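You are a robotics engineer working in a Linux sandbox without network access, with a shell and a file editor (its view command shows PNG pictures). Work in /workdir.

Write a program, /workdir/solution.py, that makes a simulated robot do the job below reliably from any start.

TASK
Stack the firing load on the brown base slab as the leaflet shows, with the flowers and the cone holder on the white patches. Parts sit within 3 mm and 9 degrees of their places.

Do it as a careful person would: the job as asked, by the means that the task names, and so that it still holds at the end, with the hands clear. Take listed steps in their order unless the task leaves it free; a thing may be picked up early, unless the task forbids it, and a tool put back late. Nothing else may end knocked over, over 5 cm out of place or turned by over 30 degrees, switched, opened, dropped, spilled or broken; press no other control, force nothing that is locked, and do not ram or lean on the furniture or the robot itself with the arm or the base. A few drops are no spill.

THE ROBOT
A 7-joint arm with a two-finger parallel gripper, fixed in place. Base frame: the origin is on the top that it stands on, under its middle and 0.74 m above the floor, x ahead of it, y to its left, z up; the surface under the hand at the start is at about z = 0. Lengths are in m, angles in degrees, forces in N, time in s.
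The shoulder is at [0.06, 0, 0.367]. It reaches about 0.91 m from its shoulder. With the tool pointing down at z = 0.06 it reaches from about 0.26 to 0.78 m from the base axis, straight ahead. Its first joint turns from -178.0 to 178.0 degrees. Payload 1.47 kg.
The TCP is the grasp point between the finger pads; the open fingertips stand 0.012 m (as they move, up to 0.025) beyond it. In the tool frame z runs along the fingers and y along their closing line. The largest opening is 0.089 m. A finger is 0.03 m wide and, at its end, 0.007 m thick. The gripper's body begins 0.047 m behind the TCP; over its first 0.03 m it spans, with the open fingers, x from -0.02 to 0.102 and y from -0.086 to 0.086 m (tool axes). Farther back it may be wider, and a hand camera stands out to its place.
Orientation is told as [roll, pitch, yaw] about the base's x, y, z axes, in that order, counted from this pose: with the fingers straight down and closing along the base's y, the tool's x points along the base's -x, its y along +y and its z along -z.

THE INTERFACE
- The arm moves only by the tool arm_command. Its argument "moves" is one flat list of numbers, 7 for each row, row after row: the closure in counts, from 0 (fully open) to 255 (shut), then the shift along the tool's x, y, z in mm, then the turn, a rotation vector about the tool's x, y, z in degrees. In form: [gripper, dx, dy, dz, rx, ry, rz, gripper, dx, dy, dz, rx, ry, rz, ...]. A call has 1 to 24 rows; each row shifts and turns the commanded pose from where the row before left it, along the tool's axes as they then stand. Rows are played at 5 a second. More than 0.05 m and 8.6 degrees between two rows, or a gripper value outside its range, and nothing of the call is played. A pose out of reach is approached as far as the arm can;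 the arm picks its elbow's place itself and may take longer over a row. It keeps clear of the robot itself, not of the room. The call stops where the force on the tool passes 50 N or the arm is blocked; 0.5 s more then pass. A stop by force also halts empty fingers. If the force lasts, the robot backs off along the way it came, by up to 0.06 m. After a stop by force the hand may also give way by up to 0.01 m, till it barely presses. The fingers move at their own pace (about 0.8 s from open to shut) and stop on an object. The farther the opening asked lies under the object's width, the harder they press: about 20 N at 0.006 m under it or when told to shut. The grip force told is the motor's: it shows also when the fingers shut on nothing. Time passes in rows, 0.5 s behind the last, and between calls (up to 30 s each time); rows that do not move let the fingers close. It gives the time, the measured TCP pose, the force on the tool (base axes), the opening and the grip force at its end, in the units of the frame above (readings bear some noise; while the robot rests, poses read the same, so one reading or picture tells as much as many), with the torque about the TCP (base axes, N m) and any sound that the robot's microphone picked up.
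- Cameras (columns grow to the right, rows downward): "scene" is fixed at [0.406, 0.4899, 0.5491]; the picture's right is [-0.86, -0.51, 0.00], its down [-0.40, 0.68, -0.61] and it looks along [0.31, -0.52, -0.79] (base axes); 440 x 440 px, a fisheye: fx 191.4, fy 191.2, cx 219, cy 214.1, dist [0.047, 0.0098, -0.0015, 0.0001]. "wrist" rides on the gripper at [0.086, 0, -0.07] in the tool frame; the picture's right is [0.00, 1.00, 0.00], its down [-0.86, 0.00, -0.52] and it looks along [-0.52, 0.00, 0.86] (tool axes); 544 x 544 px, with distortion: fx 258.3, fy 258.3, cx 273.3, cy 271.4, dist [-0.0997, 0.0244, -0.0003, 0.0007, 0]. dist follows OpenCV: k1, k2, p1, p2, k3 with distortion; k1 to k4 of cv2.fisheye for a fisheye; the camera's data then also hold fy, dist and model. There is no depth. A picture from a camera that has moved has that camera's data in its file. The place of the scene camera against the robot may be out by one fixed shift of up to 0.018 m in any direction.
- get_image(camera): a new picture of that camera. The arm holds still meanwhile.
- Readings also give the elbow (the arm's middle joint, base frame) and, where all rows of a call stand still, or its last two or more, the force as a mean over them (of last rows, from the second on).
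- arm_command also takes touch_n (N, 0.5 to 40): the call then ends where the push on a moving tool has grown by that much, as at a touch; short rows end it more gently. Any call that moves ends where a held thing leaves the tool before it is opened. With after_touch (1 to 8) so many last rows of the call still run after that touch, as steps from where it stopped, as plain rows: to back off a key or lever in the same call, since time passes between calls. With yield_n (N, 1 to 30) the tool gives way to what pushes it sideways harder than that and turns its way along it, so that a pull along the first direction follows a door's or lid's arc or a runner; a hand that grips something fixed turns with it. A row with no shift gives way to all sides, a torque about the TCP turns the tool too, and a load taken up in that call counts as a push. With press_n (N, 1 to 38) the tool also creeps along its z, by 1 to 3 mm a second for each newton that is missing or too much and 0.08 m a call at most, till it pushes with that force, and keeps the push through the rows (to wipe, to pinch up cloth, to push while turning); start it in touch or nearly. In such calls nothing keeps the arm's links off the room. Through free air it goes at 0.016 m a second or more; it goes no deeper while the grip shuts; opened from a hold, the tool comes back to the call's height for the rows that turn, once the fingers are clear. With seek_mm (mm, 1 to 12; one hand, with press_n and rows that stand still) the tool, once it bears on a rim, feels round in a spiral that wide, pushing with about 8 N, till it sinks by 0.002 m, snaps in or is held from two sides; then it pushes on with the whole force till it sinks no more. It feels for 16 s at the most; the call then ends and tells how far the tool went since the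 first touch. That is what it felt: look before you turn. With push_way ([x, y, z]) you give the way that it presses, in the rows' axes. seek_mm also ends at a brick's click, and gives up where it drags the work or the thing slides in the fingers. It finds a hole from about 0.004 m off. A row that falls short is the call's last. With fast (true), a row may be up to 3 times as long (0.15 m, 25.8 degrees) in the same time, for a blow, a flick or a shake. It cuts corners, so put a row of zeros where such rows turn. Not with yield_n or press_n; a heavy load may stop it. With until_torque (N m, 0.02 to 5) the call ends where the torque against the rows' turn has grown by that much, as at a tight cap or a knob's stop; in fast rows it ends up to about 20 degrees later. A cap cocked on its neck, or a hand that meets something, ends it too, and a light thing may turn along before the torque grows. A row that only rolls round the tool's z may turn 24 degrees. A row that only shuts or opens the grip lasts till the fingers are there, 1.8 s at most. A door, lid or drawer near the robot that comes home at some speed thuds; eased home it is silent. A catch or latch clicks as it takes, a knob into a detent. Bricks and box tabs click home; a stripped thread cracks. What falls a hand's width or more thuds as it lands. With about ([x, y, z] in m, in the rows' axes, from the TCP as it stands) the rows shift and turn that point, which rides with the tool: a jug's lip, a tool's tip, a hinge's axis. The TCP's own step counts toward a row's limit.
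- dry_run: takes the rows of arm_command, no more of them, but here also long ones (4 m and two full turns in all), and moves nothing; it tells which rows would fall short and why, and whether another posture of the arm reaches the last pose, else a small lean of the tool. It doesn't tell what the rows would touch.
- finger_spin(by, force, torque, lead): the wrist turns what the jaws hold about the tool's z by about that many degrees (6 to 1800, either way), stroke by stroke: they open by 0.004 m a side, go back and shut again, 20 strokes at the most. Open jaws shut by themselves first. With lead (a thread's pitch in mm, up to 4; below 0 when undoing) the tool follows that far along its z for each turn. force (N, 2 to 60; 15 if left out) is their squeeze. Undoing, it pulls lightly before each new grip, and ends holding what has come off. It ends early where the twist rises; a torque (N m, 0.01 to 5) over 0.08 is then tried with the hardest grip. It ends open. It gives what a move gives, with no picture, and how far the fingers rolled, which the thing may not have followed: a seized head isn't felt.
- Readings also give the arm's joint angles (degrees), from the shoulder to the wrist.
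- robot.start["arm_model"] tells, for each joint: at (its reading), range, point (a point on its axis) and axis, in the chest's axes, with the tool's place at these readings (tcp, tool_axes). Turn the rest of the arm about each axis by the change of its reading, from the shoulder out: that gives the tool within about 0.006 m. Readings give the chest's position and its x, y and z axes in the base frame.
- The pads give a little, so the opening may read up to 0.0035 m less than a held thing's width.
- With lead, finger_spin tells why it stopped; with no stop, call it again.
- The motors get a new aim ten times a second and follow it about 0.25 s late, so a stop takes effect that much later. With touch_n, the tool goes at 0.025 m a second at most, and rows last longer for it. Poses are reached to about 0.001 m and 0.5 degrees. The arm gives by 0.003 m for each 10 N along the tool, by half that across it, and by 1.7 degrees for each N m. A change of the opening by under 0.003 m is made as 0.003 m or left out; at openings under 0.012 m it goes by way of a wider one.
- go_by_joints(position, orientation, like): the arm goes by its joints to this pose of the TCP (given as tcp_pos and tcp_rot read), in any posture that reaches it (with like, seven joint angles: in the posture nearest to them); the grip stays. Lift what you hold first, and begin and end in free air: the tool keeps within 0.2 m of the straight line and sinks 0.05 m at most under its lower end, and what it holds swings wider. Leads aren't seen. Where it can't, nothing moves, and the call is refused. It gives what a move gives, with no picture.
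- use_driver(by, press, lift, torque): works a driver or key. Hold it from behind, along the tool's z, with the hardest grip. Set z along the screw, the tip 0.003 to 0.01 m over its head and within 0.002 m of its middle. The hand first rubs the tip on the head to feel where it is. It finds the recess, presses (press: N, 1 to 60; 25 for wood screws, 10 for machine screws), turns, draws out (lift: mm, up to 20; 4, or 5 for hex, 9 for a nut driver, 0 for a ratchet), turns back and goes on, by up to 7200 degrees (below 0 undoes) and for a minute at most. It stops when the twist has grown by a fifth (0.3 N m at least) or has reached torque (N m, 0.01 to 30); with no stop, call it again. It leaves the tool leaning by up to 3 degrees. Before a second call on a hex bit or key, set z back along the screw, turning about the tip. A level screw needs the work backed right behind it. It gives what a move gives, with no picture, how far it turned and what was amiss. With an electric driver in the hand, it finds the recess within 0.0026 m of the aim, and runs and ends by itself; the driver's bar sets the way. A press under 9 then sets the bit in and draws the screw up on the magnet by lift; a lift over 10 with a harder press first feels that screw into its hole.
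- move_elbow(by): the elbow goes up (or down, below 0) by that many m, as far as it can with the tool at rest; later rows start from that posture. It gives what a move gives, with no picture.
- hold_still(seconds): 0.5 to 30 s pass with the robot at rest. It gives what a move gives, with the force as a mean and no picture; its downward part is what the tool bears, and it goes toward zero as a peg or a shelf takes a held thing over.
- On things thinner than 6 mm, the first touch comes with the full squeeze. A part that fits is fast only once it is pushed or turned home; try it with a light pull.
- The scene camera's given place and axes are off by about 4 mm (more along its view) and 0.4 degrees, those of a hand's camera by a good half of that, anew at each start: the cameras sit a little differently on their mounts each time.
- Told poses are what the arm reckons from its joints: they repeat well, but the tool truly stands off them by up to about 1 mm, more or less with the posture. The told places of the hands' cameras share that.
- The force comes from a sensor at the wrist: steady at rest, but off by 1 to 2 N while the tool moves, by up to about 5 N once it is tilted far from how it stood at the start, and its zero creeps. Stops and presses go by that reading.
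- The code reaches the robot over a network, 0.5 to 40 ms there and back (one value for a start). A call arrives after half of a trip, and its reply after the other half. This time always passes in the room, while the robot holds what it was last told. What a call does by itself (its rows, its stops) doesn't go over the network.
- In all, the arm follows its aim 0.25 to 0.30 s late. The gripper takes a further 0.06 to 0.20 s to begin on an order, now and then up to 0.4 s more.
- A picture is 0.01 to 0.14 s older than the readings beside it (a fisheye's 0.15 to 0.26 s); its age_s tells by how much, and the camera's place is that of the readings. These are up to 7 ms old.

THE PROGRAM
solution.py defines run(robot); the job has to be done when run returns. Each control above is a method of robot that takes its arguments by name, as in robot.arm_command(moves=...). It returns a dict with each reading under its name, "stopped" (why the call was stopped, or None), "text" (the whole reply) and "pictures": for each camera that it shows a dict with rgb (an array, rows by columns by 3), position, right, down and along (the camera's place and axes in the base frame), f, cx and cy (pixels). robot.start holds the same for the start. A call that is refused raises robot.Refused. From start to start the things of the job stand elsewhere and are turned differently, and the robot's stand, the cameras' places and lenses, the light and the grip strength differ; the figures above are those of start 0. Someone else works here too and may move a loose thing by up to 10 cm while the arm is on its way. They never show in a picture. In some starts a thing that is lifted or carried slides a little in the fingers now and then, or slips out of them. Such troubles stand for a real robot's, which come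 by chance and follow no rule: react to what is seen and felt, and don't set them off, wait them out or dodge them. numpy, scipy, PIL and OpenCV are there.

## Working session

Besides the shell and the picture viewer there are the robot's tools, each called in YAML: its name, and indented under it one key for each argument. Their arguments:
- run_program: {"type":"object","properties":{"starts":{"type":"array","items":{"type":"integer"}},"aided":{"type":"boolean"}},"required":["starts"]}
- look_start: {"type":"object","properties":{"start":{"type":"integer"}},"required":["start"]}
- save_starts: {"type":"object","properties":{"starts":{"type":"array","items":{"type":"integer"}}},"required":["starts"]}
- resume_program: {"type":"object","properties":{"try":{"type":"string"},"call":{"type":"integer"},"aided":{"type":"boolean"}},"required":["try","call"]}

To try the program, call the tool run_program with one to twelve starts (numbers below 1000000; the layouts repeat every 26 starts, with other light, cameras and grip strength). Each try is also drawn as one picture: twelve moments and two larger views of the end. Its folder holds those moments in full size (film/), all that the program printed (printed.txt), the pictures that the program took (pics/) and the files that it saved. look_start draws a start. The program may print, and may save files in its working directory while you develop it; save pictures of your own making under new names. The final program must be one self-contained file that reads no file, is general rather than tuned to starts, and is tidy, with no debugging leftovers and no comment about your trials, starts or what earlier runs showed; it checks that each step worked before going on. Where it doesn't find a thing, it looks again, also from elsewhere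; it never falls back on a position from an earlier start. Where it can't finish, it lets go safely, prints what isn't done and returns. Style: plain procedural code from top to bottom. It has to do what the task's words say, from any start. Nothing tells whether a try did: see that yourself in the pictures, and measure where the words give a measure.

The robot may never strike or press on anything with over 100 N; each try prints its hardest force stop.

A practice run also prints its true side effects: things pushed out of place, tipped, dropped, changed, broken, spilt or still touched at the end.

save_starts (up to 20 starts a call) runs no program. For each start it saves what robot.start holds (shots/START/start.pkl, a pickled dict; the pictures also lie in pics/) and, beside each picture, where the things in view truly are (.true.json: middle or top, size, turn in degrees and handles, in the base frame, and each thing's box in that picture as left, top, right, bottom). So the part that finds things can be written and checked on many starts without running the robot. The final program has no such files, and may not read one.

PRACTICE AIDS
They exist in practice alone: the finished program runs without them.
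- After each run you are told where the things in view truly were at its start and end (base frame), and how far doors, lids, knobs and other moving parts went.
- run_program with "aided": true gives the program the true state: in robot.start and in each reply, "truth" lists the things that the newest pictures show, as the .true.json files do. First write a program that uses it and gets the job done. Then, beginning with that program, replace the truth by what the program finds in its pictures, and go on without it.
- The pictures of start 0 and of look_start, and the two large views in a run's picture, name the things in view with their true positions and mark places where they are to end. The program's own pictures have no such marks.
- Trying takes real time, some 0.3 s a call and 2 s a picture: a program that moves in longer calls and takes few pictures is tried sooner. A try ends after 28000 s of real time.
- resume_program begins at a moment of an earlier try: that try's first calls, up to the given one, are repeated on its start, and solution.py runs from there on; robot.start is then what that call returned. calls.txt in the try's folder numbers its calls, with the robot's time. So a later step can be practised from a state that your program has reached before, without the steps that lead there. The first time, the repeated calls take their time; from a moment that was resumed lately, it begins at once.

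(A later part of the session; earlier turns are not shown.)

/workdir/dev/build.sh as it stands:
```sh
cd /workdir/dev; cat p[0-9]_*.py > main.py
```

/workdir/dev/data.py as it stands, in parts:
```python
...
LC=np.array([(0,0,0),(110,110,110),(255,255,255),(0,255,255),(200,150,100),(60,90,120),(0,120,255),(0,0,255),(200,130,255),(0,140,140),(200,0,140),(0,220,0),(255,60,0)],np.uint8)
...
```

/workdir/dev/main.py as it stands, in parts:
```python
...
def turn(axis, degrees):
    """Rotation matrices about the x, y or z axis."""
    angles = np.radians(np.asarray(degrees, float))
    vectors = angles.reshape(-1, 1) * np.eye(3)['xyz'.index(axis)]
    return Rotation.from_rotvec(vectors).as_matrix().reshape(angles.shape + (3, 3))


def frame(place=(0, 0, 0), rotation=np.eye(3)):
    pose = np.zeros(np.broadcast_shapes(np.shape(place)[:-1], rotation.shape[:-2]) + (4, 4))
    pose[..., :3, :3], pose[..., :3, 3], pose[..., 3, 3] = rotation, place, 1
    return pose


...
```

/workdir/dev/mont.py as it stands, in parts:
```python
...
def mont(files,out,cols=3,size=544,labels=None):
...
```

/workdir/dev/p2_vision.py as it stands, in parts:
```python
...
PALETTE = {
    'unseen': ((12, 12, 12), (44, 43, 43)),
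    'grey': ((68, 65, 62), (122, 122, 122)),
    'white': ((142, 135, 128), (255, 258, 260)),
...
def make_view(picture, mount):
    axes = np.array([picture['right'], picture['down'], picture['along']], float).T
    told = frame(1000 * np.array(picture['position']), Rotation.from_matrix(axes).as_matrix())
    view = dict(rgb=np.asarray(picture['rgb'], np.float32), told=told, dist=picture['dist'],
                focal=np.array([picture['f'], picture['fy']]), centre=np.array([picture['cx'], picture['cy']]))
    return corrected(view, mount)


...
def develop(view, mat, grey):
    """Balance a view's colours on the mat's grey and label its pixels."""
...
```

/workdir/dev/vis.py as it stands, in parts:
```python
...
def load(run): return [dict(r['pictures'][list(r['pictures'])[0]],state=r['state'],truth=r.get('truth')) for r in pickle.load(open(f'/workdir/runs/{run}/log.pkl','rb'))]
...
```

```bash
cd /workdir; cat dev/kin.py dev/lib.py dev/data.py dev/vis.py; cat /tmp/t.py; ls runs
```

```text
import numpy as np
from scipy.spatial.transform import Rotation as Rot
R0=np.diag([-1.,1,-1])
OFF=np.array([[0.06,0,0.367],[0,0,0],[0,0,0.293],[0.0525,0,0],[-0.0775,0,0.3425],[0,0,0],[-0.076,0,0.097]])
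LIM=np.radians([[-175.0, 175.0], [-116.0, 118.0], [-175.0, 175.0], [-3.0, 181.0], [-175.0, 175.0], [-95.0, 178.0], [-175.0, 175.0]])
def rz(a):
    a=np.asarray(a,float);c,s=np.cos(a),np.sin(a);o,z=np.ones_like(a),np.zeros_like(a)
    return np.stack([c,-s,z,s,c,z,z,z,o],-1).reshape(a.shape+(3,3))
def ry(a):
    a=np.asarray(a,float);c,s=np.cos(a),np.sin(a);o,z=np.ones_like(a),np.zeros_like(a)
    return np.stack([c,z,s,z,o,z,-s,z,c],-1).reshape(a.shape+(3,3))
def rx(a):
    a=np.asarray(a,float);c,s=np.cos(a),np.sin(a);o,z=np.ones_like(a),np.zeros_like(a)
    return np.stack([o,z,z,z,c,-s,z,s,c],-1).reshape(a.shape+(3,3))
def fk(q):
    q=np.atleast_2d(q);n=len(q);p=np.zeros((n,3));R=np.tile(np.eye(3),(n,1,1));P=[];A=[]
    for i in range(7):
        p=p+R@OFF[i];P.append(p);A.append(R[:,:,1 if i%2 else 2])
        R=R@(ry if i%2 else rz)(q[:,i])
    return p+0.15*R[:,:,2],R@np.diag([-1.,-1,1]),np.stack(P,1),np.stack(A,1)
def ik(p,R,q=None,it=60):
    p=np.atleast_2d(p);R=R.reshape(-1,3,3);n=len(p)
    if q is None:
        az=np.arctan2(p[:,1],p[:,0]-0.06);yaw=np.arctan2(-R[:,0,1],R[:,1,1])
        q=np.tile([0,0.6,0,1.4,0,1.1,0.],(n,1));q[:,0]=az;q[:,6]=(az-yaw)%(2*np.pi)-np.pi
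    q=np.array(q,float).reshape(n,7)
    for k in range(it):
        t,Rc,P,A=fk(q)
        e=np.hstack([p-t,0.3*Rot.from_matrix(R@Rc.transpose(0,2,1)).as_rotvec()])
        J=np.concatenate([np.cross(A,t[:,None]-P),0.3*A],2).transpose(0,2,1)
        Ji=J.transpose(0,2,1)@np.linalg.inv(J@J.transpose(0,2,1)+(1e-3 if k<it-15 else 1e-4)*np.eye(6))
        g=np.zeros((n,7));g[:,2]=-0.3*q[:,2]*(k<it-15)
        d=(Ji@(e-(J@g[...,None])[...,0])[...,None])[...,0]+g
        d/=np.maximum(1,np.abs(d).max(1,keepdims=True)/0.3)
        q=q+d;q[:,3]=np.maximum(q[:,3],np.radians(25))
        q[:,:6]=np.clip(q[:,:6],LIM[:6,0],LIM[:6,1])
    t,Rc,P,A=fk(q)
    q[:,6]=(q[:,6]+np.pi)%(2*np.pi)-np.pi
    err=np.linalg.norm(p-t,axis=1)+0.3*np.linalg.norm(Rot.from_matrix(R@Rc.transpose(0,2,1)).as_rotvec(),axis=1)
    return q,err
def Rt(yaw,pitch=0,roll=0):
    "pitch>0: fingers lean the way the camera looks"
    return rz(np.radians(yaw))@ry(-np.radians(pitch))@rx(np.radians(roll))@R0
import os, pickle, time
from kin import *
def pose(r): return np.array(r['tcp_pos'],float), Rot.from_euler('xyz',r['tcp_rot'],degrees=True).as_matrix()@R0
def rows(p0,Ra,p1,Rb,g,step=0.045,astep=8):
    rv=Rot.from_matrix(Ra.T@Rb).as_rotvec()
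    n=max(1,int(np.ceil(max(np.linalg.norm(p1-p0)/step,np.degrees(np.linalg.norm(rv))/astep))))
    out=[];R=Ra
    for i in range(n):
        out.append([g,*(R.T@(p1-p0)/n*1000),*np.degrees(rv/n)])
        R=R@Rot.from_rotvec(rv/n).as_matrix()
    return out
class Dev:
    def __init__(s,robot):
        s.robot=robot;s.r=robot.start;s.log=[];s.g=0
        s.truth=robot.start.get('truth')
        if s.truth:
            b=[t for t in s.truth if 'shelf' in t['name']]
            if len(b)==2:
                s.yaw=b[0]['yaw'];a=np.radians(s.yaw);s.u=np.array([np.cos(a),np.sin(a),0]);s.v=np.array([-s.u[1],s.u[0],0])
                s.o=(np.array(b[0]['centre'])+b[1]['centre'])/2*[1,1,0]+0.25*s.u
    def M(s,x,y,z): return s.o+x*s.u+y*s.v+[0,0,z]
    def say(s,tag):
        print(tag,' | '.join(l for l in s.r['text'].split('\n') if not l.startswith(('chest','elbow','joints allow'))),s.r['stopped'])
    def go(s,p,R=None,g=None,step=0.045,**kw):
        if g is not None: s.g=g
        p0,Ra=pose(s.r); R=Ra if R is None else R
        rr=rows(p0,Ra,np.array(p,float),R,s.g,step)
        for i in range(0,len(rr),24):
            s.r=s.robot.arm_command(moves=[float(x) for r in rr[i:i+24] for x in r],**kw)
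        s.say(f'go {np.round(p,4)}')
    def rel(s,d,**kw): s.go(pose(s.r)[0]+d,**kw)
    def grip(s,g):
        s.g=g;s.r=s.robot.arm_command(moves=[g,0,0,0,0,0,0]);s.say(f'grip {g}')
    def still(s,t=0.5):
        s.r=s.robot.hold_still(seconds=t);s.say('still')
    def goj(s,p,R):
        q,e=ik(np.array(p,float),R)
        try:
            s.r=s.robot.go_by_joints(position=[float(x) for x in p],orientation=[float(x) for x in Rot.from_matrix(R@R0).as_euler('xyz',degrees=True)],like=[float(x) for x in np.degrees(q[0])])
            s.say(f'goj {np.round(p,4)} {np.round(np.degrees(q[0]))} {e[0]:.4f}')
        except s.robot.Refused as ex: print('refused',ex,np.round(np.degrees(q[0])),e)
    def snap(s,cam='wrist'):
        r=s.robot.get_image(camera=cam); r['state']={k:v for k,v in s.r.items() if k not in('pictures','truth')}; s.log.append(r); s.truth=r.get('truth'); print('snap',len(s.log)-1); return r
    def find(s,name): return [t for t in s.truth if name in t['name']]
    def save(s): pickle.dump(s.log,open('log.pkl','wb'))
def counts(w): return float(np.clip(round(255*(1-w/0.089)),0,255))
def tip(w): return 0.012+np.sqrt(0.055**2-(0.035465-(0.0889-w)/2)**2)-0.042039
def _fine(s,p,R=None,tol=0.0005):
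    R=pose(s.r)[1] if R is None else R
    s.go(p,R)
    for k in range(4):
        p0,Ra=pose(s.r)
        if np.linalg.norm(p0-p)<tol: break
        rv=Rot.from_matrix(Ra.T@R).as_rotvec()
        s.r=s.robot.arm_command(moves=[s.g,*map(float,0.7e3*Ra.T@(p-p0)),*map(float,0.5*np.degrees(rv))])
    print('  fine',k,np.round((pose(s.r)[0]-p)*1e3,1))
Dev.fine=_fine
def _show(s,name):
    s.still(); s.snap(); print('  TRUTH',[(t['name'],t['centre'],t['yaw'],t['tilt']) for t in s.find(name)])
Dev.show=_show
import sys,glob;sys.path.insert(0,'/workdir/dev')
from vis import *
RUNS={int(d.split('start')[1]):d.split('/')[-1] for d in sorted(glob.glob('/workdir/runs/01[01]_start*'))}
RUNS=dict(sorted(RUNS.items()))
def get(s):
    P=load(RUNS[s]); T={}
    for p in P:
        for t in p['truth']:
            k=t['name']
            if not any(np.linalg.norm(np.array(o['centre'])-t['centre'])<0.005 for o in T.get(k,[])): T.setdefault(k,[]).append(t)
    return P,T
def matframe(T):
    if 'kiln ware board' in T: M=T['kiln ware board'][0]; return np.array(M['centre'])*[1,1,0],M['yaw']
    b=T['kiln shelf board']; return (np.array(b[0]['centre'])+b[1]['centre'])/2*[1,1,0]+0.25*ax(b[0]['yaw'])[0],b[0]['yaw']
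def truepose(t):
    import main as m
    c=np.array(t['centre'])*1000; return m.frame((c[0],c[1],t['foot_top_z'][0]*1000),m.turn('z',t['yaw']))
def overlay(view,things,col=(0,255,0)):
    import main as m
    im=np.ascontiguousarray(view['rgb'].astype(np.uint8)[...,::-1])
    for k,T in things:
        for x,y in m.project(view,m.carry(T,m.outline(k,T,view)[:,:3])):
            if 0<=x<543 and 0<=y<543: im[int(y+.5),int(x+.5)]=col
    return im
LC=np.array([(0,0,0),(110,110,110),(255,255,255),(0,255,255),(200,150,100),(60,90,120),(0,120,255),(0,0,255),(200,130,255),(0,140,140),(200,0,140),(0,220,0),(255,60,0)],np.uint8)
def views(s):
    import main as m
    P,T=get(s); mo,my=matframe(T); mat=m.frame(mo*1000,m.turn('z',my)); C=pickle.load(open('/workdir/dev/cal.pkl','rb'))[s]
    V=[m.develop(m.make_view(p,C['mount']),mat,C['grey']) for p in P]
    return P,T,mat,V
np.set_printoptions(precision=2,suppress=True,linewidth=200)
def kindof(n):
    for k in ('slab','holder','rose','dahlia','peony','leaflet'):
        if k in n: return k
    if 'shelf' in n: return 'board'
    if 'ware' in n: return 'mat'
    return n.split()[0]+' '+n.split()[-1]
def zoom(view,things,at,r=70,s=3,labels=False):
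    import main as m
    c=m.project(view,np.array(at,float)); M=np.array([[s,0,s*(r-c[0])],[0,s,s*(r-c[1])]])
    src=LC[view['labels']] if labels else (255*(np.clip(view['rgb'],0,255)/255)**0.7).astype(np.uint8)[...,::-1]
    im=cv2.warpAffine(src,M,(2*r*s,2*r*s),flags=cv2.INTER_NEAREST if labels else cv2.INTER_CUBIC)
    for k,T in things:
        for p in m.project(view,m.carry(T,m.outline(k,T,view)[:,:3])): cv2.circle(im,tuple(int(round(x)) for x in M@[*p,1]),1,(0,255,0),-1)
        a=m.match_outline(k,T,view,1.5)
        if a:
            for p in a['edges']: cv2.circle(im,tuple(int(round(x)) for x in M@[*p,1]),1,(0,0,255),-1)
    return im
import numpy as np,cv2,pickle
from scipy.spatial.transform import Rotation as Rot
from mont import mont
def load(run): return [dict(r['pictures'][list(r['pictures'])[0]],state=r['state'],truth=r.get('truth')) for r in pickle.load(open(f'/workdir/runs/{run}/log.pkl','rb'))]
def project(pic,X):
    c=(np.asarray(X)-pic['position'])@np.array([pic['right'],pic['down'],pic['along']]).T
    d=pic['dist']
    if pic['model']=='fisheye':
        r=np.hypot(c[...,0],c[...,1])+1e-12;t=np.arctan2(r,c[...,2]);t2=t*t
        s=t*(1+t2*(d[0]+t2*(d[1]+t2*(d[2]+t2*d[3]))))/r;x,y=c[...,0]*s,c[...,1]*s
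    else:
        z=np.maximum(c[...,2],1e-4);x,y=c[...,0]/z,c[...,1]/z;r2=x*x+y*y;k=1+r2*(d[0]+r2*(d[1]+r2*d[4]))
        x,y=x*k+2*d[2]*x*y+d[3]*(r2+2*x*x),y*k+d[2]*(r2+2*y*y)+2*d[3]*x*y
    return np.stack([pic['cx']+pic['f']*x,pic['cy']+pic['fy']*y],-1)
def ortho(pic,o,u,v,w,h,res):
    a,b=np.meshgrid(np.arange(-w/2,w/2+1e-9,res),np.arange(h/2,-h/2-1e-9,-res))
    uv=project(pic,np.asarray(o)+a[...,None]*u+b[...,None]*v).astype(np.float32)
    return cv2.remap(pic['rgb'],uv[...,0],uv[...,1],cv2.INTER_CUBIC)
def crop(pic,X,r=70,s=4):
    c=project(pic,np.array(X)); M=np.array([[s,0,s*(r-c[0])],[0,s,s*(r-c[1])]])
    return cv2.warpAffine(pic['rgb'],M,(2*r*s,2*r*s),flags=cv2.INTER_CUBIC)[...,::-1]
def ax(yaw):
    a=np.radians(yaw);return np.array([np.cos(a),np.sin(a),0]),np.array([-np.sin(a),np.cos(a),0])
from scipy.optimize import least_squares
from scipy.ndimage import gaussian_filter1d
def rz(a):
    c,s=np.cos(a),np.sin(a);return np.array([[c,-s,0],[s,c,0],[0,0,1.]])
def corrected(pic,d):
    A=np.array([pic['right'],pic['down'],pic['along']]).T
    B=A@Rot.from_rotvec(d[3:6]).as_matrix()
    if len(d)>6: pic=dict(pic,f=pic['f']*(1+d[6]),fy=pic['fy']*(1+d[6]),cx=pic['cx']+d[7]*258,cy=pic['cy']+d[8]*258,dist=pic['dist']+np.array([d[9],0,0,0,0]))
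    return dict(pic,position=pic['position']+A@d[:3],right=B[:,0],down=B[:,1],along=B[:,2])
def circle(c,r,n=32):
    a=np.arange(n)*2*np.pi/n;o=np.stack([np.cos(a),np.sin(a),0*a],1)
    return np.array(c)+r*o,np.stack([-o[:,1],o[:,0],0*a],1),o
def poly(V,z,ns,skip=0.15):
    P=[];T=[];O=[];V=np.array(V,float)
    for i in range(len(V)):
        a,b=V[i],V[(i+1)%len(V)];n=ns[i%len(ns)]
        if n==0: continue
        t=(b-a)/np.linalg.norm(b-a)
        for s in np.linspace(skip,1-skip,n) if n>1 else [0.5]:
            P.append([*(a+s*(b-a)),z]);T.append([*t,0]);O.append([t[1],-t[0],0])
    return np.array(P),np.array(T),np.array(O)
def rect(c,w,h,z,ns,skip=0.15): return poly([[c[0]-w/2,c[1]-h/2],[c[0]+w/2,c[1]-h/2],[c[0]+w/2,c[1]+h/2],[c[0]-w/2,c[1]+h/2]],z,ns,skip)
def edges(pic,P,T,O,W,reach):
    uv=project(pic,P);t=project(pic,P+1e-4*T)-uv;t/=np.linalg.norm(t,axis=1,keepdims=True)
    n=np.stack([t[:,1],-t[:,0]],1);n*=np.sign(((project(pic,P+1e-4*O)-uv)*n).sum(1))[:,None]
    s=np.arange(-reach-3,reach+3.01,0.5)
    img=pic['rgb'].astype(np.float32);prof=0
    for k in (-1,0,1):
        g=(uv[:,None]+s[None,:,None]*n[:,None]+k*t[:,None]).astype(np.float32)
        prof=prof+cv2.remap(img,g[...,0],g[...,1],cv2.INTER_LINEAR,borderMode=cv2.BORDER_REPLICATE)/3
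    d=-gaussian_filter1d((prof*W[:,None]).sum(2),1.6,axis=1,order=1)
    i=d[:,6:-6].argmax(1)+6;r=np.arange(len(P));a,b,c=d[r,i-1],d[r,i],d[r,i+1]
    off=s[i]+0.25*(a-c)/np.minimum(a-2*b+c,-1e-6)
    ok=(b>=a)&(b>=c)&(b>2)&(uv>4).all(1)&(uv<540).all(1)
    return uv+off[:,None]*n,n,ok,b
def stack(parts):
    return [np.vstack(x) for x in zip(*[(p,t,o,np.tile(w,(len(p),1))) for (p,t,o),w in parts])]
import sys,time;sys.path.insert(0,'/workdir/dev')
from data import *
import main as m
for s in map(int,sys.argv[1:]):
    P,T,mat,V=views(s); TT={kindof(k):v for k,v in T.items()}
    f=m.find_mat(V[:3]); L,mat,sc=m.find_leaflet(V[:3],mat); print('=====',s,f[:2,3]-mat[:2,3],sc)
    known=[dict(kind='robot',pose=np.eye(4)),dict(kind='mat',pose=mat),dict(kind='leaflet',pose=L)]
    for k in list(m.SHAPES)[3:]:
        t0=time.time(); F=m.sightings(k,V[3:9],mat,known); F.sort(key=lambda f:-f['support']); out=[]; shown=[]
        for f in F:
            c=m.middle(f); ly=m.tilt(f['pose'])>30
            if any(np.linalg.norm(c-o)<10 and ly==l for o,l in shown): continue
            shown.append((c,ly))
            d=[np.linalg.norm((c-np.array(t['centre'])*1000)[:2]) for t in TT[k]]; t=TT[k][np.argmin(d)]
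            ok=min(d)<8 and ly==(t.get('tilt',0)>30)
            out.append(f"{'L' if ly else ''}{f['support']:.2f}/{f['score']:.2f}"+(f"[{min(d):.1f},{c[2]-t['centre'][2]*1000:.0f}"+(f",{m.wrapped(m.heading(f['pose'])-t['yaw']):.0f}" if m.family(k) not in('prop','flower') else '')+']' if ok else ''))
        print(k,f'{time.time()-t0:.1f}s',' '.join(out[:9]))
        if k=='slab': known.append(F[0])
        if k=='board': known+=[dict(kind=k,pose=truepose(t)) for t in TT[k]]
003_start1
004_start0
005_start0
005_start10
006_start0
007_start0
008_start0
009_start0
010_start1
010_start2
010_start3
011_start0
011_start11
011_start14
011_start17
011_start20
011_start22
011_start25
011_start4
011_start5
011_start6
011_start8
011_start9
```

View /workdir/start0/pics/000_scene.png

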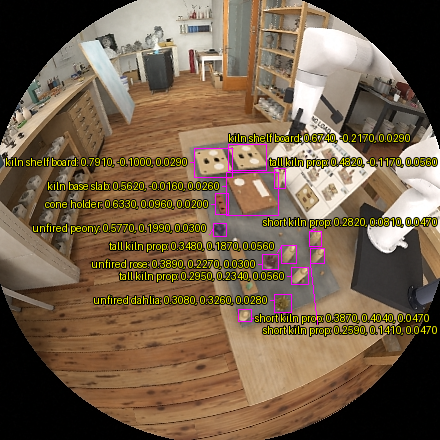

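```bash
cd /workdir; sh dev/build.sh; python /tmp/t.py 2 3 11 22; cat solution.py; cat dev/mont.py dev/short.sh
```

```text
===== 2 [-1.  2.] [0.68 0.01]
slab 0.7s 0.92/0.58[0.1,-1,-0] 0.06/0.32 0.05/0.34 0.05/0.41 0.03/0.44
board 0.4s 0.95/0.51[0.5,-0,-1] 0.88/0.49[1.1,-1,-1] 0.05/0.45
holder 0.5s 0.89/0.87[0.8,-1,0] 0.64/0.59 0.62/0.59
tall prop 0.5s 0.90/0.75[1.0,-1] 0.90/0.74[1.3,-1] 0.90/0.77[0.9,-0] 0.59/0.56 0.56/0.79 L0.38/0.64 L0.32/0.34 L0.31/0.60 L0.30/0.37
short prop 0.6s 0.91/0.56[1.0,-0] 0.88/0.79[0.7,-0] 0.77/0.77 0.72/0.74 L0.70/0.75[1.9,1] 0.63/0.75 L0.47/0.57 L0.33/0.46 0.29/0.14
rose 0.7s 0.64/0.82[1.9,-1] L0.44/0.76 L0.27/0.33 L0.19/0.24 0.02/0.18
dahlia 0.7s 0.80/0.67[0.9,0] L0.36/0.73 L0.27/0.22 L0.26/0.16 0.23/0.15 0.00/0.15
peony 1.0s L0.42/0.77 L0.29/0.30 0.18/0.82[3.0,0] L0.15/0.27 0.09/0.27 0.05/0.21
green cone 0.2s 0.77/0.74[3.0,4,-2] L0.24/0.34 L0.19/0.24 L0.16/0.26
white cone 0.4s 0.60/0.42[3.1,4,-1] L0.25/0.28 L0.21/0.22 L0.17/0.29 0.08/0.32 0.07/0.28
blue cone 0.2s 0.71/0.61[3.1,4,117] L0.19/0.23 L0.15/0.20 L0.14/0.21
===== 3 [4. 3.] [0.51 0.  ]
slab 0.6s 0.89/0.71[0.3,-1,-0] 0.05/0.33 0.04/0.39
board 0.4s 0.92/0.56[1.1,-0,0] 0.86/0.54[0.4,-1,0] 0.04/0.40
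holder 0.5s 0.85/0.89[0.2,-1,-0] 0.59/0.53 0.31/0.59
tall prop 0.6s 0.90/0.62[0.5,-1] 0.87/0.68[0.4,-1] 0.70/0.72[0.3,-1] 0.62/0.67 0.60/0.72 0.49/0.75 L0.22/0.31 L0.22/0.31 L0.19/0.32
short prop 0.7s 0.93/0.72[0.5,-1] 0.91/0.67[0.6,-1] 0.86/0.75[0.3,-1] 0.70/0.62 0.65/0.68 0.56/0.72 L0.24/0.38 L0.21/0.38 L0.21/0.43
rose 0.5s 0.54/0.83[2.6,2] L0.48/0.78 L0.33/0.25 0.26/0.22 L0.23/0.25 0.00/0.19
dahlia 0.7s L0.48/0.74 0.41/0.67[0.6,-6] L0.23/0.17 L0.16/0.22 0.12/0.14 0.04/0.14
peony 0.5s L0.71/0.64[0.3,1] L0.40/0.27 0.24/0.69 L0.23/0.17 0.13/0.22 0.00/0.20
green cone 0.3s 0.69/0.74[2.7,4,-0] L0.26/0.28 L0.15/0.22 L0.11/0.25
white cone 0.3s 0.60/0.32[3.0,3,6] L0.30/0.29 L0.27/0.28 L0.27/0.27 0.07/0.29 0.05/0.32 0.05/0.28
blue cone 0.2s 0.59/0.60[2.0,4,-2] L0.17/0.20 L0.15/0.17 L0.14/0.17
===== 11 [ 0. -5.] [0.55 0.01]
slab 0.6s 0.91/0.66[0.5,-1,-0] 0.04/0.34 0.04/0.42 0.03/0.35
board 0.4s 0.93/0.55[0.3,-1,-0] 0.88/0.54[0.3,-1,-0] 0.03/0.35 0.02/0.36
holder 0.7s 0.90/0.86[0.1,-1,-0] 0.28/0.60 0.27/0.59
tall prop 0.7s 0.84/0.69[0.3,-0] 0.81/0.45[0.2,-1] 0.61/0.23[0.2,-2] 0.57/0.82 0.48/0.28 0.47/0.43 L0.23/0.27 L0.14/0.23 L0.13/0.28
short prop 0.6s 0.79/0.82[0.0,-2] 0.75/0.69 0.69/0.43[0.2,-1] 0.68/0.45 0.63/0.23 0.61/0.28[0.2,-1] L0.24/0.36 L0.18/0.29 L0.16/0.26
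rose 1.2s 0.63/0.82[1.2,1] L0.46/0.74 L0.33/0.32 L0.30/0.22 L0.05/0.21 L0.02/0.22
dahlia 0.7s 0.38/0.67[1.4,-5] L0.35/0.73 0.22/0.13 L0.20/0.22 L0.18/0.17 0.07/0.14
peony 0.9s 0.67/0.84[1.3,-0] L0.36/0.80 L0.26/0.27 L0.24/0.35 L0.06/0.32 0.05/0.25
green cone 0.2s 0.78/0.69[2.1,5,-0] L0.25/0.25 L0.16/0.24 L0.13/0.24
white cone 0.3s L0.43/0.64 L0.40/0.54 0.27/0.62 L0.26/0.71 0.23/0.69 0.17/0.62
blue cone 0.3s 0.77/0.71[1.7,8,-2] L0.24/0.21 L0.16/0.21 L0.13/0.19 0.08/0.17 0.01/0.17
===== 22 [-5.  2.] [0.56 0.01]
slab 0.6s 0.91/0.69[0.7,-1,-0] 0.06/0.33 0.05/0.32 0.04/0.40 0.01/0.40 0.01/0.36
board 0.4s 0.97/0.57[0.2,-0,-0] 0.94/0.50[0.6,-0,-0] 0.03/0.43
holder 0.5s 0.87/0.78[0.7,-2,0] 0.62/0.55 0.29/0.58 0.26/0.55
tall prop 0.7s 0.83/0.68[1.5,-1] 0.82/0.64[1.2,-0] 0.75/0.70[1.0,-1] L0.61/0.53 0.61/0.73 0.59/0.69 L0.31/0.39 L0.30/0.54 L0.26/0.34
short prop 1.0s 0.89/0.69[1.4,-1] 0.87/0.73[0.6,-0] L0.73/0.68[1.7,1] 0.70/0.64 0.62/0.68 0.58/0.70 L0.42/0.62 L0.20/0.38 L0.17/0.36
rose 0.8s 0.72/0.87[1.1,1] L0.48/0.81 L0.26/0.30 0.19/0.19 L0.16/0.23
dahlia 0.6s 0.95/0.67[0.7,-1] L0.40/0.72 L0.26/0.21 L0.25/0.26 0.14/0.18 0.02/0.12
peony 0.9s 0.66/0.84[1.4,-0] L0.37/0.76 L0.29/0.28 0.14/0.24 L0.12/0.28 0.12/0.19
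green cone 0.2s 0.78/0.64[2.7,4,3] 0.53/0.64[2.3,-7,94] L0.23/0.30 L0.19/0.22 L0.17/0.23
white cone 0.3s 0.74/0.57[2.7,3,3] L0.27/0.24 0.13/0.45 L0.12/0.26 0.09/0.35 L0.09/0.34
blue cone 0.3s 0.71/0.65[2.6,6,4] 0.42/0.58[1.7,-5,76] L0.19/0.24 L0.16/0.22 L0.14/0.20 L0.10/0.20
import sys; sys.path.insert(0,'/workdir/dev')
from lib import *
Dev.say=lambda s,tag: print(tag,s.r['stopped']) if s.r['stopped'] or 'out of reach' in s.r['text'] else None
CAM=np.array([0.086,0,-0.07]); RAY=np.array([-np.sin(np.radians(14)),0,np.cos(np.radians(14))])
def run(robot):
    d=Dev(robot); Z=np.array([0,0,1.])
    def snap(tag):
        r=robot.get_image(camera='wrist'); r['state']={k:v for k,v in d.r.items() if k not in('pictures','truth')}; r['state']['tag']=tag; d.log.append(r)
    def look(t,dist,dyaw=0,pitch=-14,tag='',yaw=None):
        nat=np.degrees(np.arctan2(t[1],t[0]-0.06))+180
        C=[(y,p) for y in range(-150,151,15) for p in (-50,-41,-32,-23,-14,-5,4,13,22)]
        if yaw is not None: dyaw=(yaw-nat+180)%360-180
        R=np.array([Rt(nat+y,p) for y,p in C]); P=t-R@(CAM+dist*RAY)
        q,e=ik(P,R)
        cost=np.array([abs(y-dyaw)/3+abs(p-pitch) for y,p in C])+1e4*((e>3e-4)|(abs(q[:,6])>2.9)|(q[:,3]>2.8)|(q[:,3]<0.55)|(P[:,2]<0.14))
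        i=cost.argmin(); 
        if cost[i]>1e4: print('no view',tag); return
        d.goj(P[i],R[i]); snap(tag)
    p,R=pose(d.r); d.go([p[0],p[1],0.44])
    for az in (50,0,-50) if p[1]>0 else (-50,0,50):
        a=np.radians(az); d.goj([0.06+0.5*np.cos(a),0.5*np.sin(a),0.46],Rt(az+180,-18)); snap('sweep')
    for x,y in [(-0.25,0),(-0.05,-0.07),(0.08,0.08),(0.22,-0.09),(0.42,-0.03),(0.31,0.15)]:
        look(d.M(x,y,0.012),0.37,tag='mat',yaw=d.yaw+90)
    d.goj(d.M(0,0.03,0.27),Rt(d.yaw+90,22)); snap('leaflet')
    s=np.array([t for t in d.truth if 'slab' in t['name']][0]['centre'])
    for dy,p in [(-135,-14),(-45,13),(45,-41),(135,-5)]:
        look(s,0.22,dy,p,'slab')
    d.save()
import sys,cv2,numpy as np,os
def mont(files,out,cols=3,size=544,labels=None):
    ims=[]
    for i,f in enumerate(files):
        im=cv2.imread(f) if isinstance(f,str) else f
        if size: im=cv2.resize(im,(size,size*im.shape[0]//im.shape[1]),interpolation=cv2.INTER_CUBIC if size>im.shape[1] else cv2.INTER_AREA)
        im=im.copy()
        lab=labels[i] if labels else (os.path.basename(f)[:12] if isinstance(f,str) else str(i))
        cv2.putText(im,lab,(5,20),0,0.6,(0,255,255),2); ims.append(im)
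    H=max(i.shape[0] for i in ims);W=max(i.shape[1] for i in ims)
    ims=[cv2.copyMakeBorder(i,0,H-i.shape[0],0,W-i.shape[1],0) for i in ims]
    while len(ims)%cols: ims.append(ims[0]*0)
    cv2.imwrite(out,np.vstack([np.hstack(ims[i:i+cols]) for i in range(0,len(ims),cols)]))
if __name__=='__main__':
    mont(sys.argv[4:],sys.argv[1],int(sys.argv[2]),int(sys.argv[3]))
sed -E 's/clock: [0-9.]+ \| //; s/\| joint angles: \[[^]]*\]//; s/ft_force: [^|]*\| mean force/MF/; s/wrist_torque/tq/; s/finger_force/ff/; s/tcp_pos: //; s/tcp_rot: //; s/ None$//' "$@"
```

```bash
cd /workdir; cat > /tmp/a.py <<'E'
import sys;sys.path.insert(0,'/workdir/dev')
from data import *
import main as m
for run in ['006_start0','008_start0','009_start0']:
    P=load(run)
    print(run,len(P))
    for i,p in enumerate(P):
        st=p['state']; print(i,np.array(st['tcp_pos'])*1000,st['tcp_rot'],st['width'],st['finger_force'])
E
python /tmp/a.py
```

```text
006_start0 31
0 [519.9  53.7 349.7] [-0.1, 0.0, -135.0] 0.0887 0.0
1 [568.1 -10.7 176.8] [0.0, 0.0, -135.1] 0.0887 0.0
2 [562.9  -6.9 177.3] [0.1, -0.1, -89.8] 0.0887 0.1
3 [555.2 -10.2 176.4] [0.1, -0.2, -45.1] 0.0887 0.1
4 [562.4 -46.4 174.1] [-0.3, 15.0, -90.0] 0.0887 0.1
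5 [530.  -47.5 149.3] [-0.2, 20.0, -135.2] 0.0887 0.0
6 [570.6 -16.5 177. ] [0.2, 0.1, -179.7] 0.0887 0.1
7 [568.4 -21.2 176.3] [0.0, 0.0, 134.7] 0.0887 0.0
8 [562.3 -24.9 176.2] [-0.1, -0.1, 90.1] 0.0887 0.0
9 [561.6 -83.2 223.6] [-0.1, -10.1, 90.0] 0.0887 0.1
10 [546.   -0.8 232.6] [-0.2, 14.8, 134.8] 0.0887 0.1
11 [609.4  32.1 222.4] [0.1, -10.4, -134.9] 0.0887 0.1
12 [598.5  61.8  64.6] [0.1, 20.0, -134.7] 0.0887 0.1
13 [583.6  95.3  64.4] [0.0, 20.0, -180.0] 0.0887 0.1
14 [607.1 121.6  92.1] [-0.1, 10.0, 135.0] 0.0887 0.1
15 [633.7 105.5  99.5] [0.1, -9.9, 90.1] 0.0887 0.1
16 [632.9  60.7 109.6] [-0.2, -30.1, 90.1] 0.0887 0.0
17 [464.4 267.7 191.3] [0.0, 0.1, 134.9] 0.0887 0.1
18 [450.8 274.1 155.2] [-0.1, -0.2, -179.9] 0.0887 0.0
19 [420.4 236.1 111.2] [0.0, 24.9, -135.3] 0.0887 0.1
20 [474.  291.  170.4] [0.3, -9.9, -134.7] 0.0887 0.0
21 [516.6 332.4 167.6] [-0.2, -29.9, -134.8] 0.0887 0.0
22 [457.8 274.2 173.6] [0.1, 0.1, -90.1] 0.0887 0.1
23 [458.2 274.8 172.7] [-0.2, -0.1, -45.0] 0.0887 0.1
24 [ 684.1 -206.9  193.3] [0.0, -0.3, -134.7] 0.0887 0.0
25 [ 686.7 -217.2  193. ] [-0.2, 0.1, 180.0] 0.0887 0.1
26 [ 641.4 -185.5  137.2] [0.1, 20.2, 135.1] 0.0887 0.1
27 [591.7 -16.7 300.5] [0.0, 0.2, -135.1] 0.0721 0.1
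28 [591.7 -16.7 300.4] [0.0, 0.2, -135.1] 0.0367 0.0
29 [591.7 -16.7 300.3] [0.0, 0.2, -135.1] 0.0189 0.1
30 [591.7 -16.7 300.2] [0.0, 0.2, -135.1] 0.0 16.2
008_start0 48
0 [388.8 226.8  99.1] [0.1, 0.1, -179.9] 0.0621 0.1
1 [389.1 226.8  39.5] [0.0, 0.1, 179.9] 0.0408 20.0
2 [389.3 226.9  69.2] [0.1, 0.1, 179.9] 0.0408 19.4
3 [621.7 -32.2  79. ] [0.1, -0.1, -180.0] 0.0408 19.9
4 [621.7 -31.7  57.6] [0.0, -0.1, -180.0] 0.0408 19.7
5 [621.2 -32.  127.2] [0.0, -0.1, -180.0] 0.0621 0.1
6 [632.5  95.6  99.3] [-0.1, 0.0, 134.8] 0.044 0.1
7 [633.1  96.5  39.7] [0.4, -0.1, 135.3] 0.026 19.4
8 [632.3  96.5  69.4] [-0.1, 0.0, 134.8] 0.026 19.2
9 [533.7 -47.1  79.3] [0.4, 0.1, -43.0] 0.026 19.8
10 [533.4 -46.4  57.6] [-0.2, -0.2, -42.5] 0.026 19.6
11 [534.3 -47.3 127.8] [-0.2, -0.2, -42.5] 0.044 0.1
12 [408.1 323.5 112.9] [-0.1, 0.1, 134.7] 0.0281 0.0
13 [407.6 323.7  53. ] [0.0, 0.1, 134.7] 0.0136 13.0
14 [408.  323.8  83.1] [0.4, 0.0, 135.2] 0.0136 13.0
15 [512.7 -27.   95. ] [-0.1, -0.1, -42.6] 0.0136 13.2
16 [512.7 -27.1  74.8] [-0.1, -0.1, -42.6] 0.0136 13.1
17 [512.8 -27.6 144.7] [-0.1, -0.1, -42.6] 0.0281 0.0
18 [507.3 224.2 112.8] [0.0, -0.1, 135.2] 0.0281 0.0
19 [507.3 224.8  53.1] [0.0, 0.1, 134.6] 0.0139 14.0
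20 [506.8 225.4  82.4] [0.0, 0.2, 135.1] 0.0136 13.8
21 [534.5 -46.3  94.5] [-0.2, -0.3, -42.6] 0.0136 13.4
22 [534.5 -46.7  74.9] [0.0, 0.2, -42.6] 0.0136 14.0
23 [534.7 -46.4 144.9] [0.0, 0.2, -42.6] 0.0281 0.1
24 [458.1 274.5 113. ] [-0.2, -0.3, 134.8] 0.0281 0.0
25 [458.1 273.4  53. ] [0.0, -0.1, 135.0] 0.0136 14.0
26 [457.5 274.1  83.2] [0.0, 0.0, 135.0] 0.0136 14.2
27 [553.1 -66.5  95.1] [0.1, -0.2, -42.5] 0.0136 14.4
28 [553.3 -66.9  75.1] [-0.1, 0.2, -42.9] 0.0136 12.9
29 [553.3 -66.9 145.6] [-0.1, 0.2, -42.8] 0.0281 0.1
30 [ 481.8 -117.   139.2] [-0.2, 0.0, -135.0] 0.0449 0.0
31 [ 482.  -117.    80.2] [-0.2, 0.4, -135.0] 0.0248 19.2
32 [ 482.6 -117.2  109.3] [0.0, -0.1, -135.0] 0.0248 19.6
33 [596.7  21.4 119.3] [0.0, -0.1, -135.0] 0.0248 19.4
34 [596.4  21.2  98.2] [0.0, 0.3, -135.0] 0.0248 19.8
35 [596.7  21.7 167.9] [0.0, 0.3, -135.0] 0.0449 0.0
36 [347.5 187.3 140.4] [0.1, 0.1, -135.0] 0.0449 0.0
37 [348.2 186.8  79.5] [0.1, 0.0, -135.0] 0.0248 19.6
38 [347.7 187.5 110.2] [-0.5, -0.2, -135.0] 0.0248 19.5
39 [584.1 -99.7 120.2] [0.0, -0.1, -135.1] 0.0248 19.7
40 [584.2 -99.1  97.5] [0.0, -0.1, -135.1] 0.0248 20.0
41 [583.8 -99.9 167.2] [0.0, -0.1, -135.1] 0.0449 0.0
42 [295.5 234.3 139.9] [0.0, 0.1, -135.0] 0.0449 0.0
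43 [294.5 233.9  79.8] [0.0, 0.1, -135.4] 0.0248 18.8
44 [295.2 233.7 109.8] [0.0, 0.1, -135.0] 0.0248 19.5
45 [479.   -1.8 119.8] [-0.1, -0.3, -135.0] 0.0248 19.1
46 [478.1  -1.8  97.7] [0.0, 0.1, -135.0] 0.0248 19.0
47 [478.6  -1.2 167.7] [0.0, 0.1, -135.0] 0.0449 0.1
009_start0 43
0 [ 677.2 -214.   106.7] [-0.4, 0.3, 135.0] 0.0384 0.0
1 [ 676.6 -214.4   47.3] [0.0, 0.0, 135.0] 0.024 20.0
2 [ 676.5 -214.2   76.2] [0.0, -0.1, 135.0] 0.024 19.5
3 [561.5 -17.  149.2] [-0.1, 0.0, -42.9] 0.024 19.3
4 [561.3 -17.  123.3] [0.0, 0.0, -42.4] 0.024 19.4
5 [561.1 -17.2 193.2] [-0.1, 0.0, -42.4] 0.0376 0.0
6 [307.9 326.   98.6] [-0.1, -0.2, 180.0] 0.0656 0.2
7 [308.4 326.4  38.2] [0.1, 0.4, 180.0] 0.0325 0.2
8 [307.5 325.8  68. ] [-0.1, -0.2, 180.0] 0.0325 0.0
9 [536.4  35.4 157.9] [0.0, 0.0, -179.6] 0.0325 0.0
10 [535.2  35.5 133.8] [0.0, 0.0, 180.0] 0.0325 0.1
11 [534.7  35.3 203.5] [0.0, 0.0, 180.0] 0.0656 0.1
12 [577.1 199.   98.5] [0.0, 0.0, -134.9] 0.0656 0.0
13 [576.9 199.   38.5] [0.0, 0.0, -135.4] 0.0432 19.8
14 [576.7 198.7  68.7] [-0.1, -0.1, -134.9] 0.0432 20.1
15 [615.3 -37.8 157.8] [-0.1, -0.1, -134.9] 0.0432 19.8
16 [615.4 -38.1 135.3] [-0.1, 0.0, -135.4] 0.0432 20.0
17 [615.  -38.1 205.7] [0.3, 0.2, -135.4] 0.0639 0.0
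18 [281.4  80.9 124.8] [0.3, -0.2, 134.8] 0.0399 0.1
19 [282.1  80.6  65.6] [-0.1, -0.1, 135.3] 0.0248 19.7
20 [282.3  81.6  94.3] [0.3, -0.2, 134.8] 0.0248 19.9
21 [596.2  20.9 183.7] [0.3, 0.2, -134.6] 0.0248 19.6
22 [596.8  21.  162.9] [-0.3, 0.0, -135.1] 0.0248 19.3
23 [596.6  21.  232.6] [-0.3, -0.1, -135.1] 0.0396 0.0
24 [259.1 140.5 124.5] [-0.3, 0.1, 135.1] 0.0449 0.0
25 [259.1 140.9  64.9] [0.2, 0.0, 134.6] 0.0245 19.0
26 [259.4 140.8  94.6] [-0.4, -0.3, 135.0] 0.0245 19.7
27 [582.8 -99.7 183.3] [-0.1, 0.1, -135.3] 0.0245 19.7
28 [583.2 -99.3 182.8] [-0.1, 0.1, -135.3] 0.024 19.6
29 [ 582.7 -100.   252.8] [-0.1, 0.1, -135.3] 0.0452 0.1
30 [387.3 404.1 124.9] [0.0, 0.0, -134.9] 0.0452 0.2
31 [387.1 403.2  65.1] [0.0, 0.0, -135.0] 0.0245 19.5
32 [386.9 404.4  93.9] [0.0, 0.0, -135.0] 0.0245 19.3
33 [477.1  -2.4 183.5] [0.0, 0.0, -135.4] 0.0245 19.8
34 [477.2  -1.5 162. ] [0.1, 0.1, -134.9] 0.0245 19.5
35 [476.3  -2.  231.9] [0.1, 0.1, -134.9] 0.0452 0.1
36 [794.6 -98.7  81.1] [0.0, 34.9, 135.4] 0.0384 0.0
37 [794.4 -98.8  51.6] [0.1, 34.9, 134.8] 0.0384 0.0
38 [794.4 -98.9  52.6] [0.0, 35.0, 134.8] 0.024 19.9
39 [794.3 -98.6  79.8] [0.1, 34.9, 134.8] 0.024 19.8
40 [594.5 -98.2 229. ] [0.2, 35.1, 135.0] 0.024 19.9
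41 [795.1 -98.4  71.3] [0.1, 35.0, 134.9] 0.024 20.2
42 [794.1 -98.4 118.2] [-0.1, 35.2, 134.9] 0.0376 0.1
```

```bash
cd /workdir; cat > /tmp/a.py <<'E'
import sys;sys.path.insert(0,'/workdir/dev')
from data import *
import main as m
A=load('008_start0');B=load('009_start0')
def g(p): return (255*(p['rgb']/255)**0.7).astype(np.uint8)[...,::-1]
mont([g(A[i])[100:460,92:452] for i in (0,1,2,3,12,14,15,21)]+[g(B[i])[100:460,92:452] for i in (12,14,18,20)],'/tmp/o.png',4,400)
E
python /tmp/a.py
```

```text
(no output)
```

View /tmp/o.png

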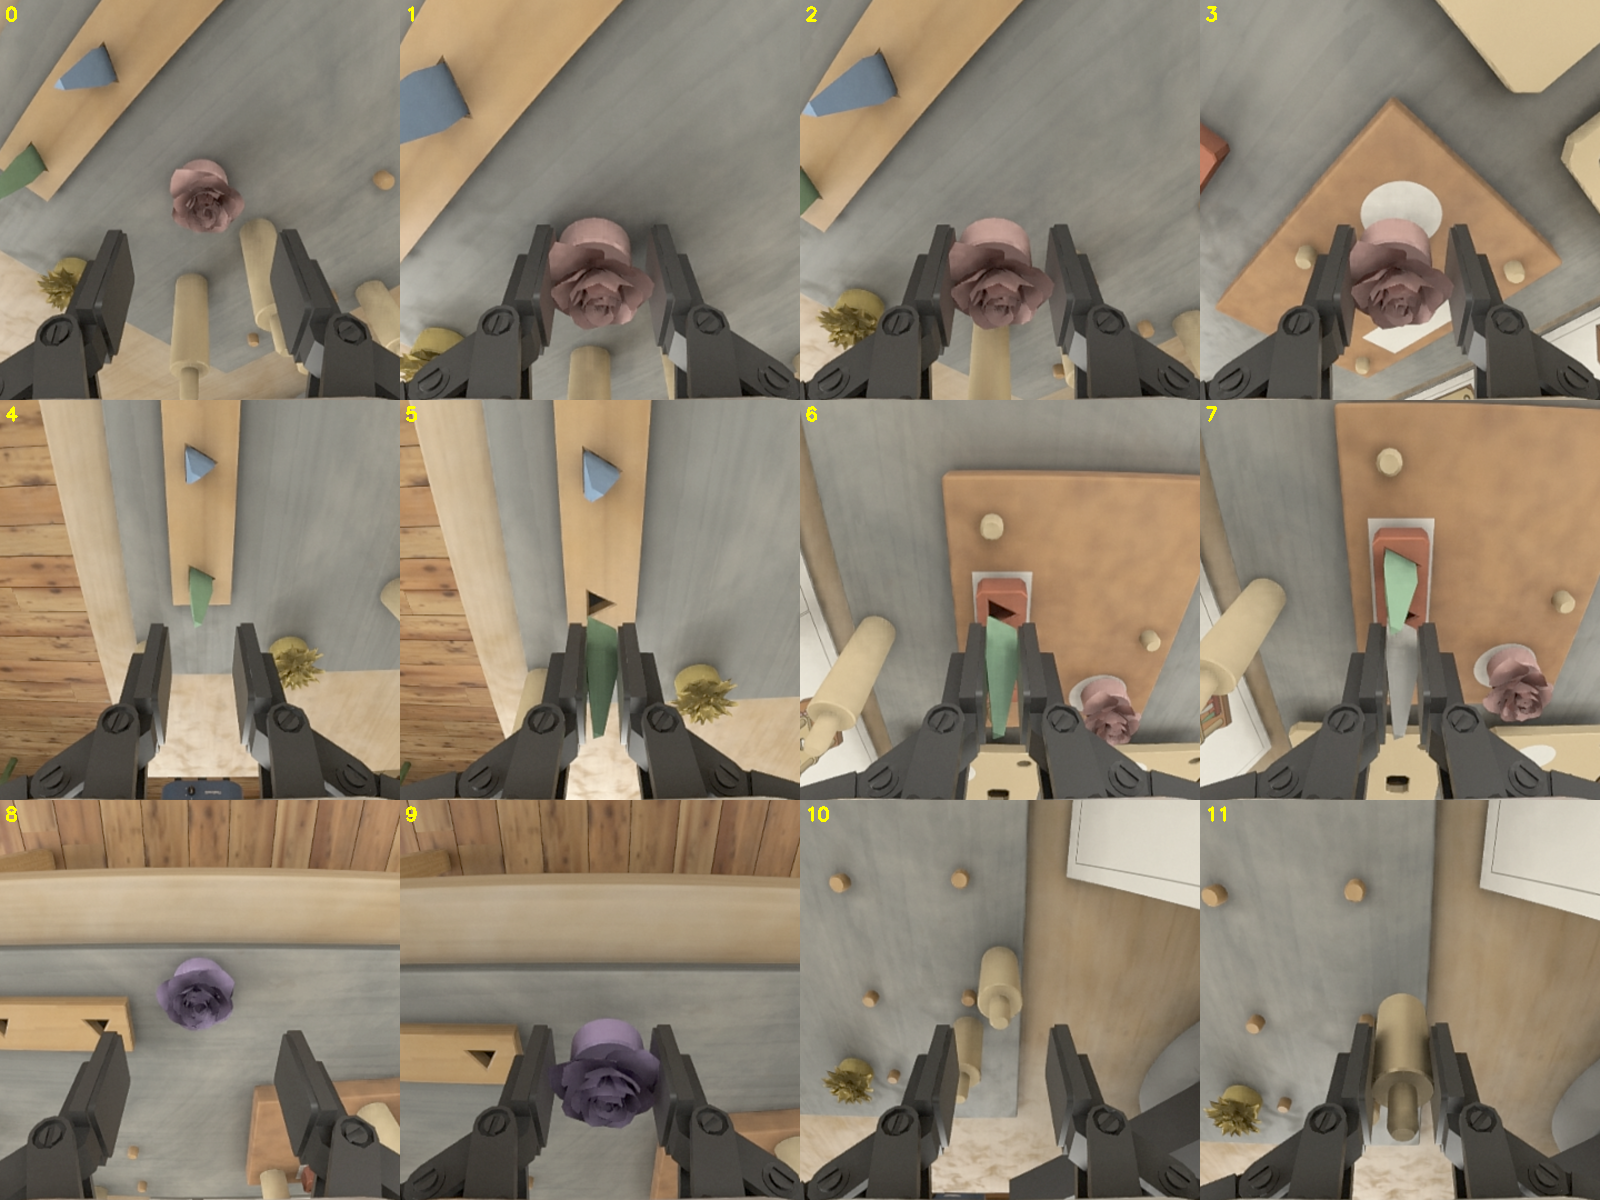

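```bash
cd /workdir; python - <<'E'
import re
p='dev/p2_vision.py'; s=open(p).read()
s=s.replace("'unseen': ((12, 12, 12), (44, 43, 43)),\n    'grey': ((68, 65, 62), (122, 122, 122)),","'unseen': ((12, 12, 12), (38, 37, 37)),\n    'grey': ((56, 54, 52), (122, 122, 122)),")
open(p,'w').write(s)
E
sh dev/build.sh; cat > /tmp/a.py <<'E'
import sys;sys.path.insert(0,'/workdir/dev')
from data import *
import main as m
A=load('008_start0');B=load('009_start0');C=load('006_start0')
mount=np.array([-.4,-.85,-2.8,.13,.24,.12]); grey=np.array([99,96,86.]); mat=m.frame((555.3,18,0),m.turn('z',135))
def V(p): return m.develop(m.make_view(p,mount),mat,grey)
mont([LC[V(A[i])['labels']][100:460,92:452] for i in (0,1,2,3,12,14,15,21)]+[LC[V(B[i])['labels']][100:460,92:452] for i in (12,14,18,20)],'/tmp/o.png',4,360)
for t in C[17]['truth']: print(t)
E
python /tmp/a.py
```

```text
{'name': 'kiln base slab', 'centre': [0.562, -0.016, 0.026], 'size': [0.19, 0.14, 0.027], 'yaw': -43.0, 'tilt': 0, 'foot_top_z': [0.012, 0.039]}
{'name': 'tall kiln prop', 'centre': [0.482, -0.117, 0.056], 'size': [0.025, 0.025, 0.088], 'yaw': -102.0, 'tilt': 0, 'foot_top_z': [0.012, 0.1]}
{'name': 'tall kiln prop', 'centre': [0.348, 0.187, 0.056], 'size': [0.025, 0.025, 0.088], 'yaw': 81.0, 'tilt': 0, 'foot_top_z': [0.012, 0.1]}
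{'name': 'tall kiln prop', 'centre': [0.295, 0.234, 0.056], 'size': [0.025, 0.025, 0.088], 'yaw': -99.0, 'tilt': 0, 'foot_top_z': [0.012, 0.1]}
{'name': 'kiln shelf board', 'centre': [0.791, -0.1, 0.029], 'size': [0.18, 0.134, 0.009], 'yaw': 135.0, 'tilt': 0, 'foot_top_z': [0.024, 0.033]}
{'name': 'short kiln prop', 'centre': [0.282, 0.081, 0.047], 'size': [0.025, 0.025, 0.07], 'yaw': -109.0, 'tilt': 0, 'foot_top_z': [0.012, 0.082]}
{'name': 'short kiln prop', 'centre': [0.387, 0.404, 0.047], 'size': [0.025, 0.025, 0.07], 'yaw': -93.0, 'tilt': 0, 'foot_top_z': [0.012, 0.082]}
{'name': 'short kiln prop', 'centre': [0.259, 0.141, 0.047], 'size': [0.025, 0.025, 0.07], 'yaw': -28.0, 'tilt': 0, 'foot_top_z': [0.012, 0.082]}
{'name': 'kiln shelf board', 'centre': [0.674, -0.217, 0.029], 'size': [0.18, 0.134, 0.009], 'yaw': 135.0, 'tilt': 0, 'foot_top_z': [0.024, 0.033]}
{'name': 'unfired rose', 'centre': [0.389, 0.227, 0.03], 'size': [0.041, 0.045, 0.036], 'yaw': 135.0, 'tilt': 0, 'foot_top_z': [0.012, 0.048]}
{'name': 'unfired dahlia', 'centre': [0.308, 0.326, 0.028], 'size': [0.048, 0.05, 0.031], 'yaw': 4.0, 'tilt': 0, 'foot_top_z': [0.012, 0.043]}
{'name': 'unfired peony', 'centre': [0.577, 0.199, 0.03], 'size': [0.045, 0.044, 0.036], 'yaw': -107.0, 'tilt': 0, 'foot_top_z': [0.012, 0.048]}
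{'name': 'cone holder', 'centre': [0.633, 0.096, 0.02], 'size': [0.086, 0.026, 0.015], 'yaw': 135.0, 'tilt': 0, 'foot_top_z': [0.012, 0.027]}
{'name': 'green firing cone', 'centre': [0.408, 0.324, 0.041], 'size': [0.016, 0.014, 0.058], 'yaw': 135.0, 'tilt': 0, 'foot_top_z': [0.012, 0.07]}
{'name': 'white firing cone', 'centre': [0.507, 0.225, 0.041], 'size': [0.016, 0.014, 0.058], 'yaw': 135.0, 'tilt': 0, 'foot_top_z': [0.012, 0.07]}
{'name': 'blue firing cone', 'centre': [0.458, 0.274, 0.041], 'size': [0.016, 0.014, 0.058], 'yaw': 135.0, 'tilt': 0, 'foot_top_z': [0.012, 0.07]}
```

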